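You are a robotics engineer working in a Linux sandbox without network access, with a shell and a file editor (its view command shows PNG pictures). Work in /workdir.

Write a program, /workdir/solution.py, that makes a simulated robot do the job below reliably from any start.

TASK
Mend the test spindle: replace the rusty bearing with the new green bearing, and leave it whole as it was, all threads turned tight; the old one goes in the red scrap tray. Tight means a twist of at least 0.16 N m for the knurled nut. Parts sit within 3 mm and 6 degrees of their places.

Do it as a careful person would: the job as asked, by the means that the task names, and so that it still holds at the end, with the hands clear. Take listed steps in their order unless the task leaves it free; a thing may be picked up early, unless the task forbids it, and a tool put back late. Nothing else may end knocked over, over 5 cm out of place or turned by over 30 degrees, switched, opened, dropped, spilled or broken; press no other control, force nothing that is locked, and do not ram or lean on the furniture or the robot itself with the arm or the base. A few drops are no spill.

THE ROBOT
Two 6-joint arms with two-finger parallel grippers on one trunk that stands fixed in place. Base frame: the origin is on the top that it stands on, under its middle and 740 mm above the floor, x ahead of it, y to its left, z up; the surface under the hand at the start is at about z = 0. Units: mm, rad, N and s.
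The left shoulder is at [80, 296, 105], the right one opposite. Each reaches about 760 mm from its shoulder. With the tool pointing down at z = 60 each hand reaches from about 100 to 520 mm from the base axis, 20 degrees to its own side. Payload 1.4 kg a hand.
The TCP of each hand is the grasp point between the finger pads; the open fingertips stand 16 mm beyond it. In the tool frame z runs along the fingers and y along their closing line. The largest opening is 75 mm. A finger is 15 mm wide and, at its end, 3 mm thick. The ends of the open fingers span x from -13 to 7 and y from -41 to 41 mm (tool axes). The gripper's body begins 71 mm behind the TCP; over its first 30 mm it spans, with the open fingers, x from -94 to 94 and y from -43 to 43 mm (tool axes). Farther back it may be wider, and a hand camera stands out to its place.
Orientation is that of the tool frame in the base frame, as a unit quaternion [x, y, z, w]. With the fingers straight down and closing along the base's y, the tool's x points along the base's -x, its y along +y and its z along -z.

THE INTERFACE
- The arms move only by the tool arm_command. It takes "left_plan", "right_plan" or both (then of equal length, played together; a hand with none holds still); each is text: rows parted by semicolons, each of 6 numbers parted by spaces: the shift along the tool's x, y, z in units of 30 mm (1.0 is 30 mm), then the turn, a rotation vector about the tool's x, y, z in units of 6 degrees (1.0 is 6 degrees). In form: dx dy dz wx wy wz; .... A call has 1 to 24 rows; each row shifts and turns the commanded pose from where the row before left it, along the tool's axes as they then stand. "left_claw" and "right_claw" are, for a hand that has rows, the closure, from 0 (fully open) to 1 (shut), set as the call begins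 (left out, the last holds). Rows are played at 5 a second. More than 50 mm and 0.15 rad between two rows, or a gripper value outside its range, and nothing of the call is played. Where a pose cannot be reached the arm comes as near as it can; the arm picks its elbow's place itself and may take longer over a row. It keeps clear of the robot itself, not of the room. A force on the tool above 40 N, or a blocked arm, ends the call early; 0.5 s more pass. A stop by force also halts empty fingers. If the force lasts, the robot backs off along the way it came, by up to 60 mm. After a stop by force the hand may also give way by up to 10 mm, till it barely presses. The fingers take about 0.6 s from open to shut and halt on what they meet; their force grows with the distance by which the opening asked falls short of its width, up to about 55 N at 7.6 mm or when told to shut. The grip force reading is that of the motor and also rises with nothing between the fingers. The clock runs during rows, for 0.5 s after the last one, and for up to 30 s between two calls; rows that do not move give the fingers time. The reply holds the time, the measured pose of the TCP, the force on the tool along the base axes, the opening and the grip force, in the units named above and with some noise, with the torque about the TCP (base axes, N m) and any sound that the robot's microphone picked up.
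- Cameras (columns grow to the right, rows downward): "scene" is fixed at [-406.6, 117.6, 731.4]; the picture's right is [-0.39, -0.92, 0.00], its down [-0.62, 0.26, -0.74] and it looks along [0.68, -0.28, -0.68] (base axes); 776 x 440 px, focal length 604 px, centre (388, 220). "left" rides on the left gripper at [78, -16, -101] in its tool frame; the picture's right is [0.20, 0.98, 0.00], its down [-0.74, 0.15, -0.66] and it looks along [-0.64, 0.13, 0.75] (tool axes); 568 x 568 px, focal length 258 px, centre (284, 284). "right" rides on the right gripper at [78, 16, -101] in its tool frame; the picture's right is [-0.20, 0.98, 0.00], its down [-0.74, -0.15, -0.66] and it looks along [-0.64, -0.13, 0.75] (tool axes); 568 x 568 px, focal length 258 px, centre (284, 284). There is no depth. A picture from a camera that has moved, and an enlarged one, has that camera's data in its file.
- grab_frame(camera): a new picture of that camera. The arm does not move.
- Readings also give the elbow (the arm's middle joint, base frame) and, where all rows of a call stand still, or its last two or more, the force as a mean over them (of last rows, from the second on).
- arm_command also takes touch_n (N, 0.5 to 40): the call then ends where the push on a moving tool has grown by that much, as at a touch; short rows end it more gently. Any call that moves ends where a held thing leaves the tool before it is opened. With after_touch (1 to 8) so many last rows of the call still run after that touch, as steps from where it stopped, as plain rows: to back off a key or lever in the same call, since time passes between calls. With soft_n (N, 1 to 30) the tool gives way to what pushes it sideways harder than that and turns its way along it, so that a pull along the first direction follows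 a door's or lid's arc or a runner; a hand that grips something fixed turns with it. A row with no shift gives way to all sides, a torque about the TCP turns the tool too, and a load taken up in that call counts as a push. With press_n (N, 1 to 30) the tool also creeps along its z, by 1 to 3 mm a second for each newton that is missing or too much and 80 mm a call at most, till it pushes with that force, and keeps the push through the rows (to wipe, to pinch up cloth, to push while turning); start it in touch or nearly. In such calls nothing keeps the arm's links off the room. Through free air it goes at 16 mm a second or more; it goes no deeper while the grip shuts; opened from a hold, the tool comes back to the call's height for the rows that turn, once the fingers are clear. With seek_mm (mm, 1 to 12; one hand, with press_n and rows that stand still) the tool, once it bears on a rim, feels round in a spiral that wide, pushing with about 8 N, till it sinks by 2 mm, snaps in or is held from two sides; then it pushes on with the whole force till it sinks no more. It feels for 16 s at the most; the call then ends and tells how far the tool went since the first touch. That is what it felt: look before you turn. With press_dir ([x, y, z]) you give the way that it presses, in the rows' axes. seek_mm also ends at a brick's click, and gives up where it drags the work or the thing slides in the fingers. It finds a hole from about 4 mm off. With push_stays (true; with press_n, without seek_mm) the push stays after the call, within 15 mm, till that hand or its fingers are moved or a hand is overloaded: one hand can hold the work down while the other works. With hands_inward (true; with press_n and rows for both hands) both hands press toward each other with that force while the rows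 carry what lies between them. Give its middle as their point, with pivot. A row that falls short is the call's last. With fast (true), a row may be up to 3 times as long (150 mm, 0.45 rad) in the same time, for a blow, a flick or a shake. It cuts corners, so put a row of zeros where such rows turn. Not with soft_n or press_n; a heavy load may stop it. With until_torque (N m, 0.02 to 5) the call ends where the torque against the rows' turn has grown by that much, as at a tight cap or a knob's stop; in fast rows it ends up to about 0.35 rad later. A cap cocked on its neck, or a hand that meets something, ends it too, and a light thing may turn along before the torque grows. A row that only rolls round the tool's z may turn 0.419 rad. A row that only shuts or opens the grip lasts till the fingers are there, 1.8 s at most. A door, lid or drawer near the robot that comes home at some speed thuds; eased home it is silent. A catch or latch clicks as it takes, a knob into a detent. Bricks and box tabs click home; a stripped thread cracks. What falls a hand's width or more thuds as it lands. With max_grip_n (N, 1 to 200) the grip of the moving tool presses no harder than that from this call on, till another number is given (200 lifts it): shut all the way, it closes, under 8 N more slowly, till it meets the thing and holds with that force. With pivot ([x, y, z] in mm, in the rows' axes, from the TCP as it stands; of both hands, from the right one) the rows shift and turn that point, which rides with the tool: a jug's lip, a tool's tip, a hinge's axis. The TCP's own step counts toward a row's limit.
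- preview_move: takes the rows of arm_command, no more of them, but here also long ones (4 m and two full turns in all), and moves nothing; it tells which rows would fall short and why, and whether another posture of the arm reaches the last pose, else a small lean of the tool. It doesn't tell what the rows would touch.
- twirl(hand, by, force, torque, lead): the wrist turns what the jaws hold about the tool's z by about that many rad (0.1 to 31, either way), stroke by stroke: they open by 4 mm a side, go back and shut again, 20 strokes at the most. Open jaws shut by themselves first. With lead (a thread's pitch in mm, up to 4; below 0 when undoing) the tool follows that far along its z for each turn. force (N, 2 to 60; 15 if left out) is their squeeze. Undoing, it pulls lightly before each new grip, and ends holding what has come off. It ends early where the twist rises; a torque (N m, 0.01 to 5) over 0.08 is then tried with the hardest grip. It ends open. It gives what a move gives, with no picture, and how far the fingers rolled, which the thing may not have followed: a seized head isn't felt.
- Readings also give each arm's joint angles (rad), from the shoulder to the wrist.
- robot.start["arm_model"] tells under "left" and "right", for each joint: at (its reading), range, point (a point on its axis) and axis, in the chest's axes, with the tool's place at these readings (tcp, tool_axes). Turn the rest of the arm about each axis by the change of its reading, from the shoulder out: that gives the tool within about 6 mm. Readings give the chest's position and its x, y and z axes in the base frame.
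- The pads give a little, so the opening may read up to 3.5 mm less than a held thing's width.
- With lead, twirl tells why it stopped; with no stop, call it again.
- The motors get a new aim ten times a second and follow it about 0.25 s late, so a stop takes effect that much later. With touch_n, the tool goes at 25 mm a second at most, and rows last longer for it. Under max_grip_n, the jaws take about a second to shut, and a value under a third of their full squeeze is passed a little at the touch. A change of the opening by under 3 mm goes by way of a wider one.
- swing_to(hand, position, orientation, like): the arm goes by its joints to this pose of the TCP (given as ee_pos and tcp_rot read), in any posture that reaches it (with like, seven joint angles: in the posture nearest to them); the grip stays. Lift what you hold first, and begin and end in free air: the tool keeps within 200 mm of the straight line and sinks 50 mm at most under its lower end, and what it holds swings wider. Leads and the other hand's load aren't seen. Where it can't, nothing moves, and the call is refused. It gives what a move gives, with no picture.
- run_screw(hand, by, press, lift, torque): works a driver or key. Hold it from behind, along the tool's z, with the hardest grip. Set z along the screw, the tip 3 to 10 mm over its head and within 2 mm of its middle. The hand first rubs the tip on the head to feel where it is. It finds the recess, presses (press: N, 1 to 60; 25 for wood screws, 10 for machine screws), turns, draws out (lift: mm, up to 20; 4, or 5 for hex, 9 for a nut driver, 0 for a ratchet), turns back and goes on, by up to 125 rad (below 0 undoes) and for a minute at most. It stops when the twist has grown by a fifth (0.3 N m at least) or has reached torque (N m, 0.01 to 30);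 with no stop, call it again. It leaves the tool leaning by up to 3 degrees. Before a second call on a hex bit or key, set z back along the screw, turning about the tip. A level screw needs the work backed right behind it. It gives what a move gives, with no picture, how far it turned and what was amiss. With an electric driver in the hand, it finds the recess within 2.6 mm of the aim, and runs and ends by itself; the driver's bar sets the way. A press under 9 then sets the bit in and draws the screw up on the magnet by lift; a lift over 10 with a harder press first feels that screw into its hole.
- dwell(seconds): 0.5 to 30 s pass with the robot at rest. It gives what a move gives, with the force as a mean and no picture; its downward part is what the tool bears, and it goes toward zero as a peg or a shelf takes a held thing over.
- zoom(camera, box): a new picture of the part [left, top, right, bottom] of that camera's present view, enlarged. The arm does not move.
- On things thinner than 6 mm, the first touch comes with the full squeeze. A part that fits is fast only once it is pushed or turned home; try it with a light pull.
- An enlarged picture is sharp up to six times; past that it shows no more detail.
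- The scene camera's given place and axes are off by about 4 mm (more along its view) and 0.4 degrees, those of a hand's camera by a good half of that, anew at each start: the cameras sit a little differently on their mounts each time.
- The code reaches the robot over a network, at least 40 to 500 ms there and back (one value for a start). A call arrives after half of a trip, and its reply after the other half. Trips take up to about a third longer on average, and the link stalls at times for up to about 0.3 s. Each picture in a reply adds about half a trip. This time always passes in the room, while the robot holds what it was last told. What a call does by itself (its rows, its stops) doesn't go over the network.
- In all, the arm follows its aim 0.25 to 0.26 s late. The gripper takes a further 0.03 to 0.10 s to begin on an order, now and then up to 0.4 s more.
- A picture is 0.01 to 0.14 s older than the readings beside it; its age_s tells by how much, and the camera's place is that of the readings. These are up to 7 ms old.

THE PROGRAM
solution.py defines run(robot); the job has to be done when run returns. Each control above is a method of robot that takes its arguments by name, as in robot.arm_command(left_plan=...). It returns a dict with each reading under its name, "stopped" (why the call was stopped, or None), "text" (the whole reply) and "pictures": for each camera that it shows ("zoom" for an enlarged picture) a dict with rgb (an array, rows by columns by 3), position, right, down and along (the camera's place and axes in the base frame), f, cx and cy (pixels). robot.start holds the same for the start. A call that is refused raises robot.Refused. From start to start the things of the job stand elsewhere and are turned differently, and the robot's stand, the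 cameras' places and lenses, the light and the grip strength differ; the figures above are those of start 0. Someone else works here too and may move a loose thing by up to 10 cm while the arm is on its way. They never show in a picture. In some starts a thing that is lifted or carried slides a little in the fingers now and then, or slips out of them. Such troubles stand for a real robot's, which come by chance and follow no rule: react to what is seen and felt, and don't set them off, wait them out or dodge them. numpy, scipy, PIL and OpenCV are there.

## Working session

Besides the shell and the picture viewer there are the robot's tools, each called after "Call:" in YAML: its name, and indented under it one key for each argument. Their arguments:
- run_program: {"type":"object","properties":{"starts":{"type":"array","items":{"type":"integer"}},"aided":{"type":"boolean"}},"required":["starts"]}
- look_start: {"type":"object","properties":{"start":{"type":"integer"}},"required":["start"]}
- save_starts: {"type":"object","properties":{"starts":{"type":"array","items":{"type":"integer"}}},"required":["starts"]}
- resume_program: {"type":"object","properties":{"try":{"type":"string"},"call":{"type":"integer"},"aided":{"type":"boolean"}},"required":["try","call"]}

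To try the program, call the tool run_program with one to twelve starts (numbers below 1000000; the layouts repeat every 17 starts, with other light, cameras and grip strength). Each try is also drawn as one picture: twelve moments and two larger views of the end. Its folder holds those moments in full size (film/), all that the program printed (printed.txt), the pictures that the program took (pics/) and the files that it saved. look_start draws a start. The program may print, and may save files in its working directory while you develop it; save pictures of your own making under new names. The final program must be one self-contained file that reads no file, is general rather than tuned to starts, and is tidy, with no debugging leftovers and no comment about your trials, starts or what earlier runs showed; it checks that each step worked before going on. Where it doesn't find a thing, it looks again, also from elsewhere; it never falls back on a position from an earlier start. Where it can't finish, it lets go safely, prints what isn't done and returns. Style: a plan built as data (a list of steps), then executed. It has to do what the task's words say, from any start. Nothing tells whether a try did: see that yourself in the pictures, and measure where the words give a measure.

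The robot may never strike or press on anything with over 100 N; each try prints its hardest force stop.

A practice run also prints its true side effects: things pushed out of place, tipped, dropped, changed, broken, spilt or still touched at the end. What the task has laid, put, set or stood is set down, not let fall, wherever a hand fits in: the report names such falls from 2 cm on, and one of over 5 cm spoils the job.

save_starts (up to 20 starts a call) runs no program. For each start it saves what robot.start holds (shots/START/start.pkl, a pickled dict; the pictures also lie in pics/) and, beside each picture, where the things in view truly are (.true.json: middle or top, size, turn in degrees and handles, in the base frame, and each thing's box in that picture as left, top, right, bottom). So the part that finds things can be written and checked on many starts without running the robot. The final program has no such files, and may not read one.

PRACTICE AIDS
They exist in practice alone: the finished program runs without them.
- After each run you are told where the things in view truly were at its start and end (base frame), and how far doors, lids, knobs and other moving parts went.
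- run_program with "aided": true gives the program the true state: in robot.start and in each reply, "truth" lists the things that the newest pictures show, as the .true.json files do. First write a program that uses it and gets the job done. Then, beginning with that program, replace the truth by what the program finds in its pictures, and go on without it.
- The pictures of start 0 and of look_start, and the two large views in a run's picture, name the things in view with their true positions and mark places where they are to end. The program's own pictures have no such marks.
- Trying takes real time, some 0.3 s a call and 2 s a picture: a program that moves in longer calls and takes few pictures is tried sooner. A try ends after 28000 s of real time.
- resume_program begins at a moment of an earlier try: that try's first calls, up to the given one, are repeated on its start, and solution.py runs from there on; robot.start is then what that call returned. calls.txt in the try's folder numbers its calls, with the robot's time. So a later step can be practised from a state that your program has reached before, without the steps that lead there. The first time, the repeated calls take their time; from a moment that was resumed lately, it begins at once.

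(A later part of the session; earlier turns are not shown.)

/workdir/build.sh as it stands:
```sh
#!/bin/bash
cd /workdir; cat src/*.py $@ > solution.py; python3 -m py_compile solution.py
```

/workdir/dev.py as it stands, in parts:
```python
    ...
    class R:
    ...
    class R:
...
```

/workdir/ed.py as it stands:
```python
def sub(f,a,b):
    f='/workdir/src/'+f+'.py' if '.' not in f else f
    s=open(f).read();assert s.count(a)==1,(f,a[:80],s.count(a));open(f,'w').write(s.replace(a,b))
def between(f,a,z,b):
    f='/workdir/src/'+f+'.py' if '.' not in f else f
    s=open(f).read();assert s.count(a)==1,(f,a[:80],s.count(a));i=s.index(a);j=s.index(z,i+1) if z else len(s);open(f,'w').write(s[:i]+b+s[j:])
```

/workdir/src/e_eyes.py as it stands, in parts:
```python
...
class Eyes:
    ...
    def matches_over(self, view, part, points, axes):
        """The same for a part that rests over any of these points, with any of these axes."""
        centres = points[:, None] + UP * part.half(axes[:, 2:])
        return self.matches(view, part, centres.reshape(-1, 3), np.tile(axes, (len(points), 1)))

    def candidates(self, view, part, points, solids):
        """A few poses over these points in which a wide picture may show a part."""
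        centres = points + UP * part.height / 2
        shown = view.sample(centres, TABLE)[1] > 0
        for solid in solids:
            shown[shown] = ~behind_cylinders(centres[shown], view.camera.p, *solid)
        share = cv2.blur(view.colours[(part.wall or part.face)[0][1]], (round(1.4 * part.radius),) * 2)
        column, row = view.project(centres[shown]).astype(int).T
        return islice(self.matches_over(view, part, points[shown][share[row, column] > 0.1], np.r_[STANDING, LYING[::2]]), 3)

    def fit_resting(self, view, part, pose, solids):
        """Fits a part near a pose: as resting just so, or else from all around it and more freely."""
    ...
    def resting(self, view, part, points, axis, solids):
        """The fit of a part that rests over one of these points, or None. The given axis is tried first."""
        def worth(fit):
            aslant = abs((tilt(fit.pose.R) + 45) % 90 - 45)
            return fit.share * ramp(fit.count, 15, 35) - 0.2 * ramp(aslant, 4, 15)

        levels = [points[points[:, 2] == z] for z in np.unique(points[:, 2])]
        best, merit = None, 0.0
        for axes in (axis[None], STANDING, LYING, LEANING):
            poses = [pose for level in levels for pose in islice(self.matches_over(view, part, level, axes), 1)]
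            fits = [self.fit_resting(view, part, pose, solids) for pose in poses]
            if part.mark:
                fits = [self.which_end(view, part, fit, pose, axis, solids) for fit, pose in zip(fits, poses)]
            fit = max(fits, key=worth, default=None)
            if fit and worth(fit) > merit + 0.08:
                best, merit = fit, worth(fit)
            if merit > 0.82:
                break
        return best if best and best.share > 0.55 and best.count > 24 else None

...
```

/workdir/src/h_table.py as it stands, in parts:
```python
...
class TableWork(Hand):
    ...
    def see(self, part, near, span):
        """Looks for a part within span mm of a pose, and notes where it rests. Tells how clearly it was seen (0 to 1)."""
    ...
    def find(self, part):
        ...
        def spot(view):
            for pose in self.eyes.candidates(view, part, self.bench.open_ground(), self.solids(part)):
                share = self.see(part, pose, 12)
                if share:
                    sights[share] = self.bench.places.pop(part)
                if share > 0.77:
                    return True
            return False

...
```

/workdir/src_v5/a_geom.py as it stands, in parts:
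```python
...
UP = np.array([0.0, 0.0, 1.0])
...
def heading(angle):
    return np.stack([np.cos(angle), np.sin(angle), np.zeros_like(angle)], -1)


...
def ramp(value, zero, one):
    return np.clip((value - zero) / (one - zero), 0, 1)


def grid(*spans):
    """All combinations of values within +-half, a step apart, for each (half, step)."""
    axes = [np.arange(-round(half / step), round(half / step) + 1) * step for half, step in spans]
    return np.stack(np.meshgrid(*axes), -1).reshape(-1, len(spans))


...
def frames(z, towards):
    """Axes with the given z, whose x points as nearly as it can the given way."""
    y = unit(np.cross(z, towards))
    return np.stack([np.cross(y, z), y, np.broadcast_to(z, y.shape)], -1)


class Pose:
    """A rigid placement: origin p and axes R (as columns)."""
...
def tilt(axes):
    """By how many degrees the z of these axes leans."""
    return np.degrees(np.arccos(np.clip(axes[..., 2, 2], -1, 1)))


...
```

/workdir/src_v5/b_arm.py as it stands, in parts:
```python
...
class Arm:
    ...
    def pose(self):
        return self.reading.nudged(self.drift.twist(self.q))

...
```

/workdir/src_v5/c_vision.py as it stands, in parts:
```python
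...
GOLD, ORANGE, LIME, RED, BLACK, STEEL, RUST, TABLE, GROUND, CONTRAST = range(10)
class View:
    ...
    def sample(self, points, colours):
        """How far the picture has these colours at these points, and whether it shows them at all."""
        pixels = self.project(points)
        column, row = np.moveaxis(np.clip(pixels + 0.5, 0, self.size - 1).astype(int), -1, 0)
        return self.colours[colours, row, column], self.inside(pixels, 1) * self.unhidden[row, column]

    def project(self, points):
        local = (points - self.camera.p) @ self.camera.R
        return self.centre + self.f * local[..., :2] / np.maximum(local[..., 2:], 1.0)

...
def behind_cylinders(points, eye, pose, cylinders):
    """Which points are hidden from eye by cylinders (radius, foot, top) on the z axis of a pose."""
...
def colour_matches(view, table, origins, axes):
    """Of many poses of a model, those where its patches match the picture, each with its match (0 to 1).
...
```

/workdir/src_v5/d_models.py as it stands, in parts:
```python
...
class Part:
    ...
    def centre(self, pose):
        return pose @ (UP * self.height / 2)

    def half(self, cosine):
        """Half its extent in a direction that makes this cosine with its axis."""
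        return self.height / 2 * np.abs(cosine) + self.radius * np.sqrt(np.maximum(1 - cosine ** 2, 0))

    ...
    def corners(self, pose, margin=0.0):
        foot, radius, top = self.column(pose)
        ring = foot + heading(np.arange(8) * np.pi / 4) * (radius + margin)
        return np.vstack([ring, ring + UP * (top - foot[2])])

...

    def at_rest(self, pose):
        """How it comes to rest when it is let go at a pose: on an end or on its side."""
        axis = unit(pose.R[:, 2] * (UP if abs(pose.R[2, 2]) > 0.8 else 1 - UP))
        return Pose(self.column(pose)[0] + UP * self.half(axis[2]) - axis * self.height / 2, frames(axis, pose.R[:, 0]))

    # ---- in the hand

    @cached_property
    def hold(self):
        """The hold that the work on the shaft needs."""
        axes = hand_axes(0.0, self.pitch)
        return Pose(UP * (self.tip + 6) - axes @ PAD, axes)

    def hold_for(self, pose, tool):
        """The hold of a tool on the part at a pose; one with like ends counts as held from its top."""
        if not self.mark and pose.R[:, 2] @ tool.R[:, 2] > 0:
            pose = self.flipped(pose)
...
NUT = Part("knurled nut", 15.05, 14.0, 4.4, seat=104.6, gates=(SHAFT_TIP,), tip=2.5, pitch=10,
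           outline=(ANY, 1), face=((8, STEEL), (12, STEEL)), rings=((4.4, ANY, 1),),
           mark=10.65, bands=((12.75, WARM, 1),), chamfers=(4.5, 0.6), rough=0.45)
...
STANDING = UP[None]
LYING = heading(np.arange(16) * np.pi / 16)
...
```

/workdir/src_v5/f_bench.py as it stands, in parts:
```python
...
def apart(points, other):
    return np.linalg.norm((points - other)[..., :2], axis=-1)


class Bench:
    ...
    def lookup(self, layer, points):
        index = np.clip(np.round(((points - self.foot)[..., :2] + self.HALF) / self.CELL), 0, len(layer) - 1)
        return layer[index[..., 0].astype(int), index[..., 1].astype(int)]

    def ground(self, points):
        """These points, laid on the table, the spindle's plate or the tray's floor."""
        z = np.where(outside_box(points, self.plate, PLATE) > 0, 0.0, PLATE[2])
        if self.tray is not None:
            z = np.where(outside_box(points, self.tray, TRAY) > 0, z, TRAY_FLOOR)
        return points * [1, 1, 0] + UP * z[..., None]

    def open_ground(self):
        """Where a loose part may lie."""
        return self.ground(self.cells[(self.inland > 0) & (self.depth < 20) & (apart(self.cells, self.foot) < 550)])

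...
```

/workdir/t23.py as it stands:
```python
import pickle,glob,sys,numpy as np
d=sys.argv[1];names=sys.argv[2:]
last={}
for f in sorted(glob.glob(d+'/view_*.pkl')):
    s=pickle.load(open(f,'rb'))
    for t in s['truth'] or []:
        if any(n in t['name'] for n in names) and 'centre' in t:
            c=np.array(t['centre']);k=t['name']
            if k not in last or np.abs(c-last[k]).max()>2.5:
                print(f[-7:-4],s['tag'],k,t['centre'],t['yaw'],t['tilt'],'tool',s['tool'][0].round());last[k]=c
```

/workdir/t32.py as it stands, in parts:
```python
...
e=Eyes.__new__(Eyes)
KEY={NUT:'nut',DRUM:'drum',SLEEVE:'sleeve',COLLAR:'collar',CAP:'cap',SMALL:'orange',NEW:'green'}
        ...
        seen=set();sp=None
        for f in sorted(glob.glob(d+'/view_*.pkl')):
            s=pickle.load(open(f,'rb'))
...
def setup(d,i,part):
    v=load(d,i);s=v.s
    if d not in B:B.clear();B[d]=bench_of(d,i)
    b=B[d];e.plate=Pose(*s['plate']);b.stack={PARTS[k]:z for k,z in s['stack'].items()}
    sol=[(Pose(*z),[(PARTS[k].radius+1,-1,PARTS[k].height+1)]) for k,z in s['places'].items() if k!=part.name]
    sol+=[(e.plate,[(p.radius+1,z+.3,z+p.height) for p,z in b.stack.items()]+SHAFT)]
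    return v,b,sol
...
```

View /workdir/v/a.png

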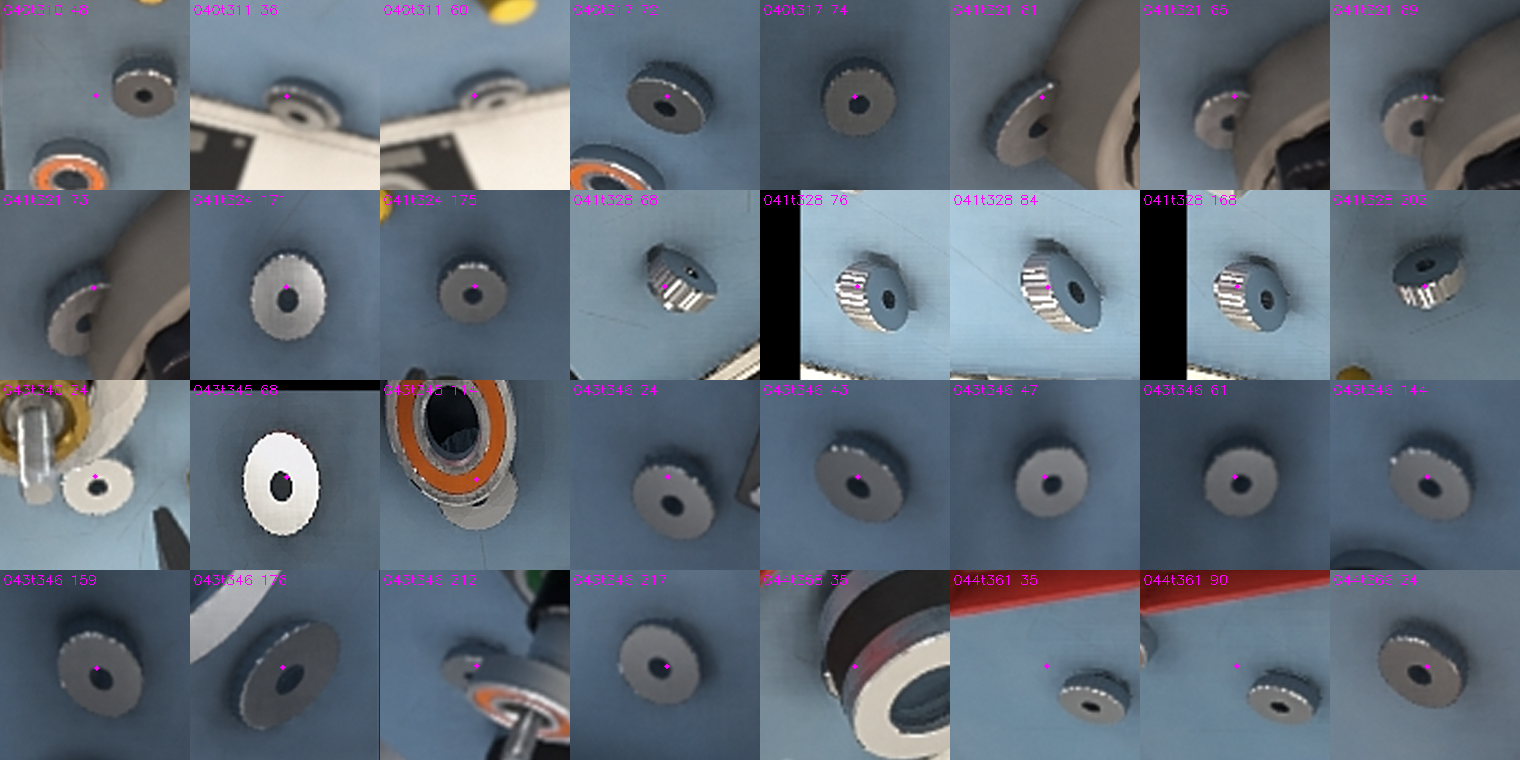

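```bash
cd /workdir && cat > t34.py <<'E'
from t32 import *
part=[p for p,k in KEY.items() if k==sys.argv[1]][0];n=0
cs=[c for c in cases if c[2]==part.name]
def best(v,pts,axes,k):
    centres=(pts[:,None]+UP*part.half(axes[:,2:])).reshape(-1,3);ax=np.tile(axes,(len(pts),1))
    return list(islice(colour_matches(v,part.patches,centres,frames(ax,v.camera.p-centres)),k))
for d,i,_,c,t in cs[::2]:
    v,b,sol=setup(d,i,part)
    pts=part.corners(Pose(c-UP*part.height/2))
    vis=(v.sample(pts,TABLE)[1]>0)&~np.any([behind_cylinders(pts,v.camera.p,*s) for s in sol],0)
    if vis.mean()<0.75 or apart(c,b.foot)>480:continue
    C=list(e.candidates(v,part,b.open_ground(),sol))
    if any(apart(part.centre(p),c)<22 for p in C):continue
    og=b.open_ground();A=np.r_[STANDING,LYING[::2]]
    near=og[apart(og,c)<22]
    co=best(v,near,A,1) if len(near) else [];fi=best(v,b.ground(c+grid((21,1.5),(21,1.5),(0,1))),A,1)
    fs=[]
    for p in C:
        cc=part.centre(p);q=best(v,b.ground(cc)[None],p.R[:,2][None],1);r=best(v,b.ground(cc+grid((4.5,1.5),(4.5,1.5),(0,1))),p.R[:,2][None],1)
        ft=e.fit_resting(v,part,p,sol)
        fs.append('%s%.2f/%.2f/e%.2f'%('L' if tilt(p.R)>45 else 'S',q[0][1] if q else 0,r[0][1] if r else 0,ft.share))
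    ft=fi and e.fit_resting(v,part,fi[0][0]@Pose(-UP*part.height/2),sol)
    print(d[5:],i,t,len(near),'coarse %.2f fine %.2f edge %.2f'%(co[0][1] if co else 0,fi[0][1] if fi else 0,ft.share if ft else 0),fs)
E
python3 t34.py nut
```

```text
040_start310 48 0 60 coarse 0.69 fine 0.83 edge 0.93 ['S0.84/0.93/e0.94', 'L0.78/0.81/e0.53', 'L0.76/0.78/e0.49']
040_start317 74 0 64 coarse 0.71 fine 0.85 edge 0.97 ['L0.87/0.88/e0.57', 'L0.81/0.85/e0.59', 'L0.77/0.83/e0.63']
041_start321 61 0 60 coarse 0.63 fine 0.64 edge 0.38 ['S0.78/0.79/e0.46', 'L0.76/0.84/e0.83', 'L0.75/0.76/e0.47']
041_start321 69 0 60 coarse 0.70 fine 0.69 edge 0.51 ['L0.88/0.88/e0.62', 'L0.88/0.88/e0.62', 'L0.79/0.78/e0.51']
041_start324 175 0 63 coarse 0.60 fine 0.72 edge 0.94 ['L0.78/0.83/e0.57', 'L0.77/0.79/e0.51', 'L0.70/0.75/e0.49']
041_start328 68 90 61 coarse 0.56 fine 0.60 edge 0.71 ['L0.84/0.88/e0.56', 'L0.71/0.71/e0.61', 'S0.69/0.73/e0.58']
041_start328 76 90 61 coarse 0.37 fine 0.39 edge 0.56 ['S0.84/0.87/e0.73', 'S0.81/0.82/e0.52', 'L0.78/0.79/e0.56']
041_start328 84 90 61 coarse 0.40 fine 0.42 edge 0.47 ['S0.81/0.81/e0.59', 'L0.77/0.83/e0.56', 'L0.75/0.79/e0.54']
041_start328 202 90 61 coarse 0.71 fine 0.81 edge 0.56 ['L0.78/0.78/e0.57', 'L0.71/0.75/e0.55', 'L0.70/0.75/e0.64']
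043_start340 24 0 61 coarse 0.70 fine 0.74 edge 0.57 ['L0.81/0.82/e0.57', 'L0.78/0.81/e0.66', 'L0.75/0.76/e0.46']
043_start345 114 0 65 coarse 0.58 fine 0.64 edge 0.53 ['S0.77/0.78/e0.48', 'S0.75/0.76/e0.38', 'S0.74/0.75/e0.47']
043_start346 24 0 63 coarse 0.73 fine 0.76 edge 0.85 ['L0.84/0.87/e0.31', 'L0.83/0.83/e0.66', 'L0.75/0.90/e0.65']
043_start346 43 0 63 coarse 0.70 fine 0.81 edge 0.69 ['L0.89/0.91/e0.59', 'L0.85/0.85/e0.39', 'L0.83/0.83/e0.69']
043_start346 61 0 63 coarse 0.74 fine 0.85 edge 0.78 ['L0.99/0.99/e0.69', 'L0.98/0.99/e0.68', 'L0.76/0.81/e0.50']
043_start346 159 0 63 coarse 0.61 fine 0.73 edge 0.92 ['L0.71/0.74/e0.47', 'L0.70/0.72/e0.55', 'L0.70/0.71/e0.44']
044_start358 35 0 64 coarse 0.57 fine 0.60 edge 0.57 ['S0.69/0.69/e0.61', 'S0.69/0.71/e0.63', 'L0.63/0.71/e0.43']
044_start361 90 0 63 coarse 0.51 fine 0.82 edge 0.46 ['S0.88/0.91/e0.88', 'L0.78/0.81/e0.54', 'L0.75/0.77/e0.48']
044_start366 51 0 64 coarse 0.69 fine 0.76 edge 0.71 ['L0.76/0.76/e0.46', 'L0.72/0.75/e0.37', 'L0.73/0.76/e0.59']
044_start366 54 0 64 coarse 0.83 fine 0.88 edge 0.66 ['L0.95/0.99/e0.60', 'L0.95/0.98/e0.59', 'L0.93/0.95/e0.62']
044_start366 273 0 64 coarse 0.80 fine 0.83 edge 0.68 ['L0.86/0.86/e0.70', 'L0.82/0.86/e0.62', 'L0.82/0.87/e0.50']
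044_start366 367 0 64 coarse 0.76 fine 0.77 edge 0.47 ['L0.79/0.94/e0.62', 'L0.78/0.91/e0.65', 'L0.76/0.79/e0.46']
044_start366 489 0 64 coarse 0.66 fine 0.74 edge 0.79 ['S0.84/0.86/e0.62', 'L0.83/0.92/e0.60', 'L0.82/0.87/e0.52']
044_start369 270 0 61 coarse 0.59 fine 0.67 edge 0.54 ['L0.80/0.84/e0.37', 'L0.73/0.86/e0.66', 'L0.71/0.74/e0.60']
045_start400 19 0 60 coarse 0.73 fine 0.83 edge 0.81 ['L0.90/0.90/e0.47', 'L0.84/0.89/e0.69', 'L0.83/0.85/e0.45']
045_start400 27 0 60 coarse 0.68 fine 0.77 edge 0.86 ['L0.90/0.90/e0.69', 'L0.79/0.78/e0.57', 'L0.77/0.80/e0.38']
045_start400 40 90 62 coarse 0.70 fine 0.70 edge 0.38 ['L0.83/0.88/e0.43', 'L0.78/0.77/e0.68', 'L0.75/0.74/e0.65']
045_start400 49 90 62 coarse 0.79 fine 0.82 edge 0.65 ['L0.90/0.90/e0.63', 'L0.80/0.90/e0.57', 'L0.80/0.80/e0.60']
045_start400 81 90 62 coarse 0.60 fine 0.62 edge 0.43 ['L0.84/0.91/e0.54', 'L0.81/0.81/e0.66', 'S0.79/0.84/e0.60']
045_start400 1059 90 62 coarse 0.74 fine 0.82 edge 0.59 ['L0.93/0.94/e0.63', 'L0.80/0.84/e0.63', 'L0.77/0.79/e0.60']
045_start400 1327 90 62 coarse 0.72 fine 0.75 edge 0.44 ['L0.85/0.85/e0.46', 'L0.82/0.85/e0.72', 'L0.82/0.82/e0.44']
045_start400 1339 90 62 coarse 0.82 fine 0.88 edge 0.56 ['L0.92/0.92/e0.47', 'L0.87/0.88/e0.69', 'L0.82/0.84/e0.51']
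045_start400 1401 90 62 coarse 0.81 fine 0.90 edge 0.68 ['L0.93/0.93/e0.65', 'L0.84/0.86/e0.64', 'L0.83/0.83/e0.64']
045_start401 42 0 59 coarse 0.71 fine 0.81 edge 0.79 ['L0.90/0.90/e0.63', 'L0.82/0.84/e0.49', 'L0.77/0.77/e0.68']
045_start401 1003 0 59 coarse 0.70 fine 0.81 edge 0.48 ['L0.87/0.89/e0.61', 'L0.82/0.82/e0.53', 'S0.80/0.79/e0.60']
045_start401 1019 0 59 coarse 0.64 fine 0.67 edge 0.76 ['L0.98/0.98/e0.59', 'L0.82/0.85/e0.50', 'S0.75/0.77/e0.50']
045_start401 103 0 59 coarse 0.68 fine 0.78 edge 0.82 ['L0.92/0.94/e0.53', 'S0.87/0.87/e0.75', 'S0.86/0.85/e0.69']
045_start401 1117 0 59 coarse 0.68 fine 0.80 edge 0.79 ['L0.73/0.72/e0.31', 'L0.73/0.73/e0.59', 'L0.71/0.76/e0.46']
045_start401 1256 0 59 coarse 0.69 fine 0.79 edge 0.87 ['L0.84/0.84/e0.44', 'S0.82/0.84/e0.63', 'L0.78/0.80/e0.46']
045_start401 1277 0 59 coarse 0.71 fine 0.75 edge 0.77 ['S0.81/0.81/e0.58', 'L0.80/0.84/e0.44', 'L0.73/0.73/e0.32']
045_start401 140 0 59 coarse 0.69 fine 0.81 edge 0.83 ['L0.82/0.89/e0.73', 'L0.80/0.84/e0.75', 'L0.80/0.80/e0.62']
045_start401 1524 0 59 coarse 0.66 fine 0.79 edge 0.74 ['L0.87/0.87/e0.73', 'S0.81/0.84/e0.53', 'L0.80/0.81/e0.44']
045_start401 1648 0 59 coarse 0.64 fine 0.82 edge 0.81 ['L0.82/0.84/e0.62', 'L0.79/0.80/e0.65', 'L0.78/0.91/e0.66']
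```

```bash
cd /workdir && sed -i "s/for f in sorted(glob.glob(d+'\/view_\*.pkl')):/for f in sorted(glob.glob(d+'\/view_*.pkl'),key=lambda f:(len(f),f)):/; s/f\[-7:-4\]/f.split('view_')[1][:-4]/" t23.py; for d in 045_start401 045_start400 044_start365; do echo $d; python3 t23.py runs/$d leaflet; done; cat > p.py <<'E'
from ed import *
sub('src/e_eyes.py','''        """A few poses over these points in which a wide picture may show a part."""''','''        """A few poses over these points in which a wide picture may show a part, the likeliest first."""''')
sub('src/e_eyes.py','''        return islice(self.matches_over(view, part, points[shown][share[row, column] > 0.1], np.r_[STANDING, LYING[::2]]), 3)
''','''        points = points[shown][share[row, column] > 0.1]
        poses = [pose for axes in (STANDING, LYING[::2]) for pose in islice(self.matches_over(view, part, points, axes), 6)]
        return sorted(poses, key=lambda pose: -part.credit(self.fit_resting(view, part, pose, solids)))[:3]
''')
sub('src/e_eyes.py','''        def worth(fit):
            aslant = abs((tilt(fit.pose.R) + 45) % 90 - 45)
            return fit.share * ramp(fit.count, 15, 35) - 0.2 * ramp(aslant, 4, 15)

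''','')
sub('src/e_eyes.py','''            fit = max(fits, key=worth, default=None)
            if fit and worth(fit) > merit + 0.08:
                best, merit = fit, worth(fit)''','''            fit = max(fits, key=part.credit, default=None)
            if fit and part.credit(fit) > merit + 0.08:
                best, merit = fit, part.credit(fit)''')
sub('src/d_models.py','''    @cached_property
    def patches(self):''','''    def credit(self, fit):
        """How far a fit of it at rest may be believed: it seldom rests aslant, nor on its rim if it is flat."""
        lean = tilt(fit.pose.R)
        aslant, on_rim = abs((lean + 45) % 90 - 45), self.height < self.radius and 45 < lean < 135
        return fit.share * ramp(fit.count, 15, 35) - 0.2 * ramp(aslant, 4, 15) - 0.15 * on_rim

    @cached_property
    def patches(self):''')
E
python3 p.py;  time python3 t32.py nut drum sleeve collar cap
```

```text
045_start401
000 survey  leaflet [380.0, -60.0, 133.0] -42.0 0 tool [ 398. -297.  121.]
1668 drop_near sleeve 1 leaflet [387.0, -52.0, 133.0] -45.0 0 tool [ 143. -146.   73.]
045_start400
000 survey  leaflet [447.0, 3.0, 133.0] -58.0 0 tool [ 397. -295.  122.]
336 drop_near nut 0 leaflet [448.0, 6.0, 133.0] -57.0 0 tool [ 488. -226.   76.]
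044_start365
000 survey  leaflet [305.0, 18.0, 133.0] -50.0 0 tool [ 397. -296.  121.]
068 set_aside cap leaflet [309.0, 21.0, 133.0] -48.0 0 tool [ 234. -200.   52.]
069 set_aside cap leaflet [313.0, 25.0, 133.0] -47.0 0 tool [ 234. -198.   53.]
nut ('table', 'flat') 36 {-1: 7, 0: 29}
nut ('table', 'lying') 4 {-1: 4}
nut ('plate', 'flat') 16 {-1: 4, 0: 11, 2: 1}
nut ('plate', 'lying') 6 {-1: 3, 0: 1, 1: 1, 2: 1}
[('041_start321', 61, 'tf'), ('041_start321', 73, 'tf'), ('041_start328', 72, 'tl'), ('041_start328', 84, 'tl'), ('041_start328', 105, 'tl'), ('041_start328', 413, 'tl'), ('043_start345', 68, 'tf'), ('043_start345', 114, 'tf'), ('043_start346', 212, 'tf'), ('044_start358', 35, 'tf'), ('044_start361', 94, 'tf'), ('044_start369', 226, 'pf'), ('045_start400', 93, 'pl'), ('045_start400', 1327, 'pl')]
drum ('table', 'flat') 64 {-1: 6, 0: 58}
drum ('table', 'lying') 18 {-1: 7, 0: 11}
drum ('plate', 'flat') 1 {0: 1}
[('041_start324', 178, 'tf'), ('041_start328', 63, 'tl'), ('043_start346', 43, 'tl'), ('043_start346', 88, 'tl'), ('044_start361', 35, 'tf'), ('044_start366', 226, 'tf'), ('045_start400', 1373, 'tl'), ('045_start401', 1603, 'tf'), ('045_start401', 1630, 'tf'), ('045_start401', 1656, 'tf'), ('045_start402', 1883, 'tl'), ('045_start402', 1937, 'tl'), ('045_start402', 1952, 'tl')]
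sleeve ('table', 'flat') 17 {0: 17}
sleeve ('table', 'lying') 5 {0: 4, 1: 1}
sleeve ('plate', 'flat') 7 {0: 7}
[]
collar ('table', 'flat') 128 {-1: 7, 0: 121}
collar ('plate', 'flat') 15 {0: 15}
collar ('table', 'lying') 10 {0: 10}
[('041_start324', 171, 'tf'), ('041_start324', 203, 'tf'), ('042_start339', 60, 'tf'), ('043_start346', 212, 'tf'), ('044_start361', 94, 'tf'), ('045_start401', 1554, 'tf'), ('045_start401', 1560, 'tf')]
cap ('table', 'flat') 87 {-1: 6, 0: 81}
cap ('table', 'lying') 2 {0: 2}
cap ('plate', 'flat') 2 {0: 2}
[('044_start361', 90, 'tf'), ('045_start400', 1401, 'tf'), ('045_start400', 1478, 'tf'), ('045_start400', 1543, 'tf'), ('045_start400', 1824, 'tf'), ('045_start400', 2560, 'tf')]
real	3m19.221s
user	3m46.854s
sys	0m3.341s
```

```bash
cd /workdir && cat > p.py <<'E'
from ed import *
sub('src/e_eyes.py','''        poses = [pose for axes in (STANDING, LYING[::2]) for pose in islice(self.matches_over(view, part, points, axes), 6)]
        return sorted(poses, key=lambda pose: -part.credit(self.fit_resting(view, part, pose, solids)))[:3]
''','''        found = {}
        for axes in (STANDING, LYING[::2]):
            credits = {pose: part.credit(self.fit_resting(view, part, pose, solids))
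                       for pose in islice(self.matches_over(view, part, points, axes), 6)}
            found.update(sorted(credits.items(), key=lambda each: each[1])[-2:])
        return sorted(found, key=found.get, reverse=True)
''')
sub('src/h_table.py','''        return fit.share

''','''        return max(part.credit(fit), 0.01)

''')
sub('src/h_table.py','''                share = self.see(part, pose, 12)
                if share:
                    sights[share] = self.bench.places.pop(part)
                if share > 0.77:
''','''                credit = self.see(part, pose, 12)
                if credit:
                    sights[credit] = self.bench.places.pop(part)
                if credit > 0.75:
''')
sub('src/f_bench.py','''(apart(self.cells, self.foot) < 550)''','''(apart(self.cells, self.foot) < 495)''')
E
python3 p.py;  time python3 t32.py nut
```

```text
nut ('table', 'flat') 36 {-1: 6, 0: 30}
nut ('table', 'lying') 4 {-1: 3, 3: 1}
nut ('plate', 'flat') 16 {-1: 5, 0: 11}
nut ('plate', 'lying') 6 {-1: 3, 0: 1, 1: 1, 2: 1}
[('041_start321', 61, 'tf'), ('041_start328', 72, 'tl'), ('041_start328', 84, 'tl'), ('041_start328', 413, 'tl'), ('043_start345', 68, 'tf'), ('043_start345', 114, 'tf'), ('043_start346', 212, 'tf'), ('044_start358', 35, 'tf'), ('044_start361', 94, 'tf'), ('044_start366', 363, 'pf'), ('044_start369', 226, 'pf'), ('045_start400', 93, 'pl'), ('045_start400', 1327, 'pl'), ('045_start400', 1349, 'pl')]
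real	1m2.748s
user	1m18.654s
sys	0m1.526s
```

```bash
cd /workdir && cat > t35.py <<'E'
from t32 import *
for dd,ii in (('043_start345',68),('044_start366',363),('044_start369',226)):
  for d,i,n,c,t in cases:
    if dd in d and i==ii and n==NUT.name:
        v,b,sol=setup(d,i,NUT);og=b.open_ground()
        print(d,c,apart(c,b.foot),(apart(og,c)<10).sum(),b.lookup(b.depth,c),b.lookup(b.inland,c),v.project(c))
        for p in e.candidates(v,NUT,og,sol):print('  ',NUT.centre(p),tilt(p.R),NUT.credit(e.fit_resting(v,NUT,p,sol)))
        ce=b.ground(c+grid((9,1.5),(9,1.5),(0,1)))+UP*7
        for p,s in islice(colour_matches(v,NUT.patches,ce,frames(np.tile(UP,(len(ce),1)),v.camera.p-ce)),1):print('true',p.p,s,NUT.credit(e.fit_resting(v,NUT,p@Pose(-7*UP),sol)))
E
python3 t35.py
```

```text
runs/043_start345 [ 351.06 -210.      7.  ] 304.6547667995218 10 -64.03124237432849 236.00847442411893 [271.71  42.59]
   [ 425. -100.    7.] 0.0 0.5833333333333334
   [-130.  120.    7.] 0.0 0.5588235294117647
   [ 260.   -205.     29.05] 90.0 0.39411764705882346
   [270.    45.    15.05] 90.0 0.3638933448005941
true [ 352.56 -207.      7.  ] 0.9385068409259831 0.8888888888888888
runs/044_start366 [ 270.19 -329.2    21.  ] 212.20965788075532 11 -173.27723451163456 175.0 [469.72 221.3 ]
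   [ 420. -110.    7.] 0.0 0.7058823529411765
   [ 440. -135.    7.] 0.0 0.6323529411764706
   [ 330.   -310.     15.05] 90.0 0.41473374560085197
   [ 390.   -465.     19.05] 90.0 0.35468749999999993
true [ 267.19 -332.2    21.  ] 0.7279883828278814 0.7870370370370371
runs/044_start369 [ 287.01 -240.15   21.  ] 234.76803329811207 12 -160.0781059358212 240.41630560342614 [184.9  261.67]
   [ 535. -265.    7.] 0.0 0.6481481481481481
   [ 390. -100.    7.] 0.0 0.5462962962962963
   [ 510.   -245.     15.05] 90.0 0.5411764705882353
   [ 530.   -265.     15.05] 90.0 0.43823529411764706
true [ 291.51 -237.15   21.  ] 0.7896523467520191 0.8796296296296297
```

```bash
cd /workdir && cat > p.py <<'E'
from ed import *
sub('src/e_eyes.py','''        found = {}
        for axes in (STANDING, LYING[::2]):
            credits = {pose: part.credit(self.fit_resting(view, part, pose, solids))
                       for pose in islice(self.matches_over(view, part, points, axes), 6)}
''','''        finer = (points[:, None] + 1.8 * heading((np.arange(4) + 0.5) * np.pi / 2)).reshape(-1, 3)
        found = {}
        for places, axes in ((finer, STANDING), (points, LYING[::2])):
            credits = {pose: part.credit(self.fit_resting(view, part, pose, solids))
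                       for pose in islice(self.matches_over(view, part, places, axes), 6)}
''')
E
python3 p.py; python3 t35.py | grep -v "^ .*90.0"; time python3 t32.py nut drum
```

```text
runs/043_start345 [ 351.06 -210.      7.  ] 304.6547667995218 10 -64.03124237432849 236.00847442411893 [271.71  42.59]
   [ 351.27 -208.73    7.  ] 0.0 0.823719325000115
   [-131.27  126.27    7.  ] 0.0 0.5882352941176471
true [ 352.56 -207.      7.  ] 0.9385068409259831 0.8888888888888888
runs/044_start366 [ 270.19 -329.2    21.  ] 212.20965788075532 11 -173.27723451163456 175.0 [469.72 221.3 ]
   [ 423.73 -121.27    7.  ] 0.0 0.7058823529411765
   [ 356.27 -461.27    7.  ] 0.0 0.6296296296296297
true [ 267.19 -332.2    21.  ] 0.7279883828278814 0.7870370370370371
runs/044_start369 [ 287.01 -240.15   21.  ] 234.76803329811207 12 -160.0781059358212 240.41630560342614 [184.9  261.67]
   [ 291.27 -236.27   21.  ] 0.0 0.8796296296296297
   [ 541.27 -268.73    7.  ] 0.0 0.5441176470588235
true [ 291.51 -237.15   21.  ] 0.7896523467520191 0.8796296296296297
nut ('table', 'flat') 36 {-1: 5, 0: 31}
nut ('table', 'lying') 4 {-1: 3, 3: 1}
nut ('plate', 'flat') 16 {-1: 4, 0: 12}
nut ('plate', 'lying') 6 {-1: 4, 2: 1, 3: 1}
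[('041_start321', 61, 'tf'), ('041_start328', 72, 'tl'), ('041_start328', 84, 'tl'), ('041_start328', 413, 'tl'), ('043_start345', 114, 'tf'), ('043_start346', 212, 'tf'), ('044_start358', 35, 'tf'), ('044_start361', 94, 'tf'), ('044_start366', 363, 'pf'), ('045_start400', 81, 'pl'), ('045_start400', 93, 'pl'), ('045_start400', 1327, 'pl'), ('045_start400', 1349, 'pl'), ('045_start401', 1015, 'pf')]
drum ('table', 'flat') 64 {-1: 3, 0: 61}
drum ('table', 'lying') 18 {-1: 5, 0: 10, 2: 1, 3: 2}
drum ('plate', 'flat') 1 {0: 1}
[('041_start324', 178, 'tf'), ('041_start328', 63, 'tl'), ('043_start346', 88, 'tl'), ('044_start361', 35, 'tf'), ('045_start400', 1373, 'tl'), ('045_start401', 1603, 'tf'), ('045_start402', 1937, 'tl'), ('045_start402', 1952, 'tl')]
real	2m25.766s
user	3m7.392s
sys	0m1.883s
```

```bash
cd /workdir && ls runs/045_start400 | grep -v "view_"; for s in 400 401 402 403; do echo $s; grep -h "thud\|=====" runs/045_start$s/out.txt | sed 's/bias.*//; s/^ *\. \(t[0-9]*\) .*heard/\1 heard/' | tr '\n' ' ' | cut -c1-1200; echo; done
```

```text
calls.txt
film
film.png
out.txt
pics
printed.txt
solution.py
400
===== survey  t 0.0  ===== set_aside cap t 19.9  ===== unscrew  t 43.4  ===== drop_near nut 0 t 137.8  t150 heard: thud'] ===== g  t 2695.3  ===== drop_near collar 0 t 2696.1  t2713 heard: thud'] ===== drop_near collar 1 t 2752.0  t2773 heard: thud'] ===== drop_near drum 0 t 2843.3  t2866 heard: thud'] ===== drop_near orange 0 t 2934.6  t2955 heard: thud'] ===== drop_near orange 1 t 2992.5  ===== drop_near sleeve 0 t 3047.0  t3071 heard: thud'] ===== drop_near sleeve 1 t 3114.3  t3142 heard: thud'] t3144 heard: thud'] t3144 heard: thud'] ===== g  t 6176.2  

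401
===== survey  t 0.0  ===== set_aside cap t 26.6  ===== unscrew  t 45.7  ===== drop_near nut 0 t 139.0  t151 heard: thud'] ===== drop_near nut 1 t 204.5  ===== g  t 3051.4  ===== drop_near collar 0 t 3052.2  ===== drop_near collar 1 t 3128.8  t3150 heard: thud'] ===== drop_near drum 0 t 3185.2  t3208 heard: thud'] ===== drop_near orange 0 t 3302.8  ===== drop_near orange 1 t 3353.5  t3370 heard: thud'] ===== drop_near sleeve 0 t 3409.5  t3434 heard: thud'] ===== drop_near sleeve 1 t 3468.4  t3484 heard: thud'] 

402
===== survey  t 0.0  ===== set_aside cap t 22.4  ===== unscrew  t 44.5  ===== drop_near nut 0 t 136.3  t150 heard: thud'] ===== drop_near nut 1 t 249.6  ===== g  t 3866.8  ===== drop_near collar 0 t 3869.1  t3891 heard: thud'] ===== drop_near collar 1 t 3930.7  t3955 heard: thud'] ===== drop_near drum 0 t 4025.7  t4049 heard: thud'] ===== g  t 4949.2  ===== drop_near orange 0 t 4950.1  t4971 heard: thud'] ===== drop_near orange 1 t 5011.3  ===== drop_near sleeve 0 t 5093.7  t5117 heard: thud'] ===== drop_near sleeve 1 t 5155.5  t5177 heard: thud'] 

403
===== survey  t 0.0  ===== set_aside cap t 34.5  ===== unscrew  t 61.6  ===== drop_near nut 0 t 164.9  t181 heard: thud'] ===== drop_near nut 1 t 311.9  t333 heard: thud'] ===== drop_near nut 2 t 387.4  t426 heard: thud'] ===== g  t 3711.0  ===== drop_near collar 0 t 3715.0  t3738 heard: thud'] ===== drop_near collar 1 t 3800.1  ===== drop_near drum 0 t 3884.4  t3913 heard: thud, thud'] ===== drop_near orange 0 t 4070.6  t4095 heard: thud'] ===== drop_near orange 1 t 4136.5  t4159 heard: thud'] ===== drop_near sleeve 0 t 4217.5  t4244 heard: thud'] ===== drop_near sleeve 1 t 4294.6  t4321 heard: thud'] 
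```

```bash
cd /workdir && ./build.sh dev.py
```

```text
(no output)
```

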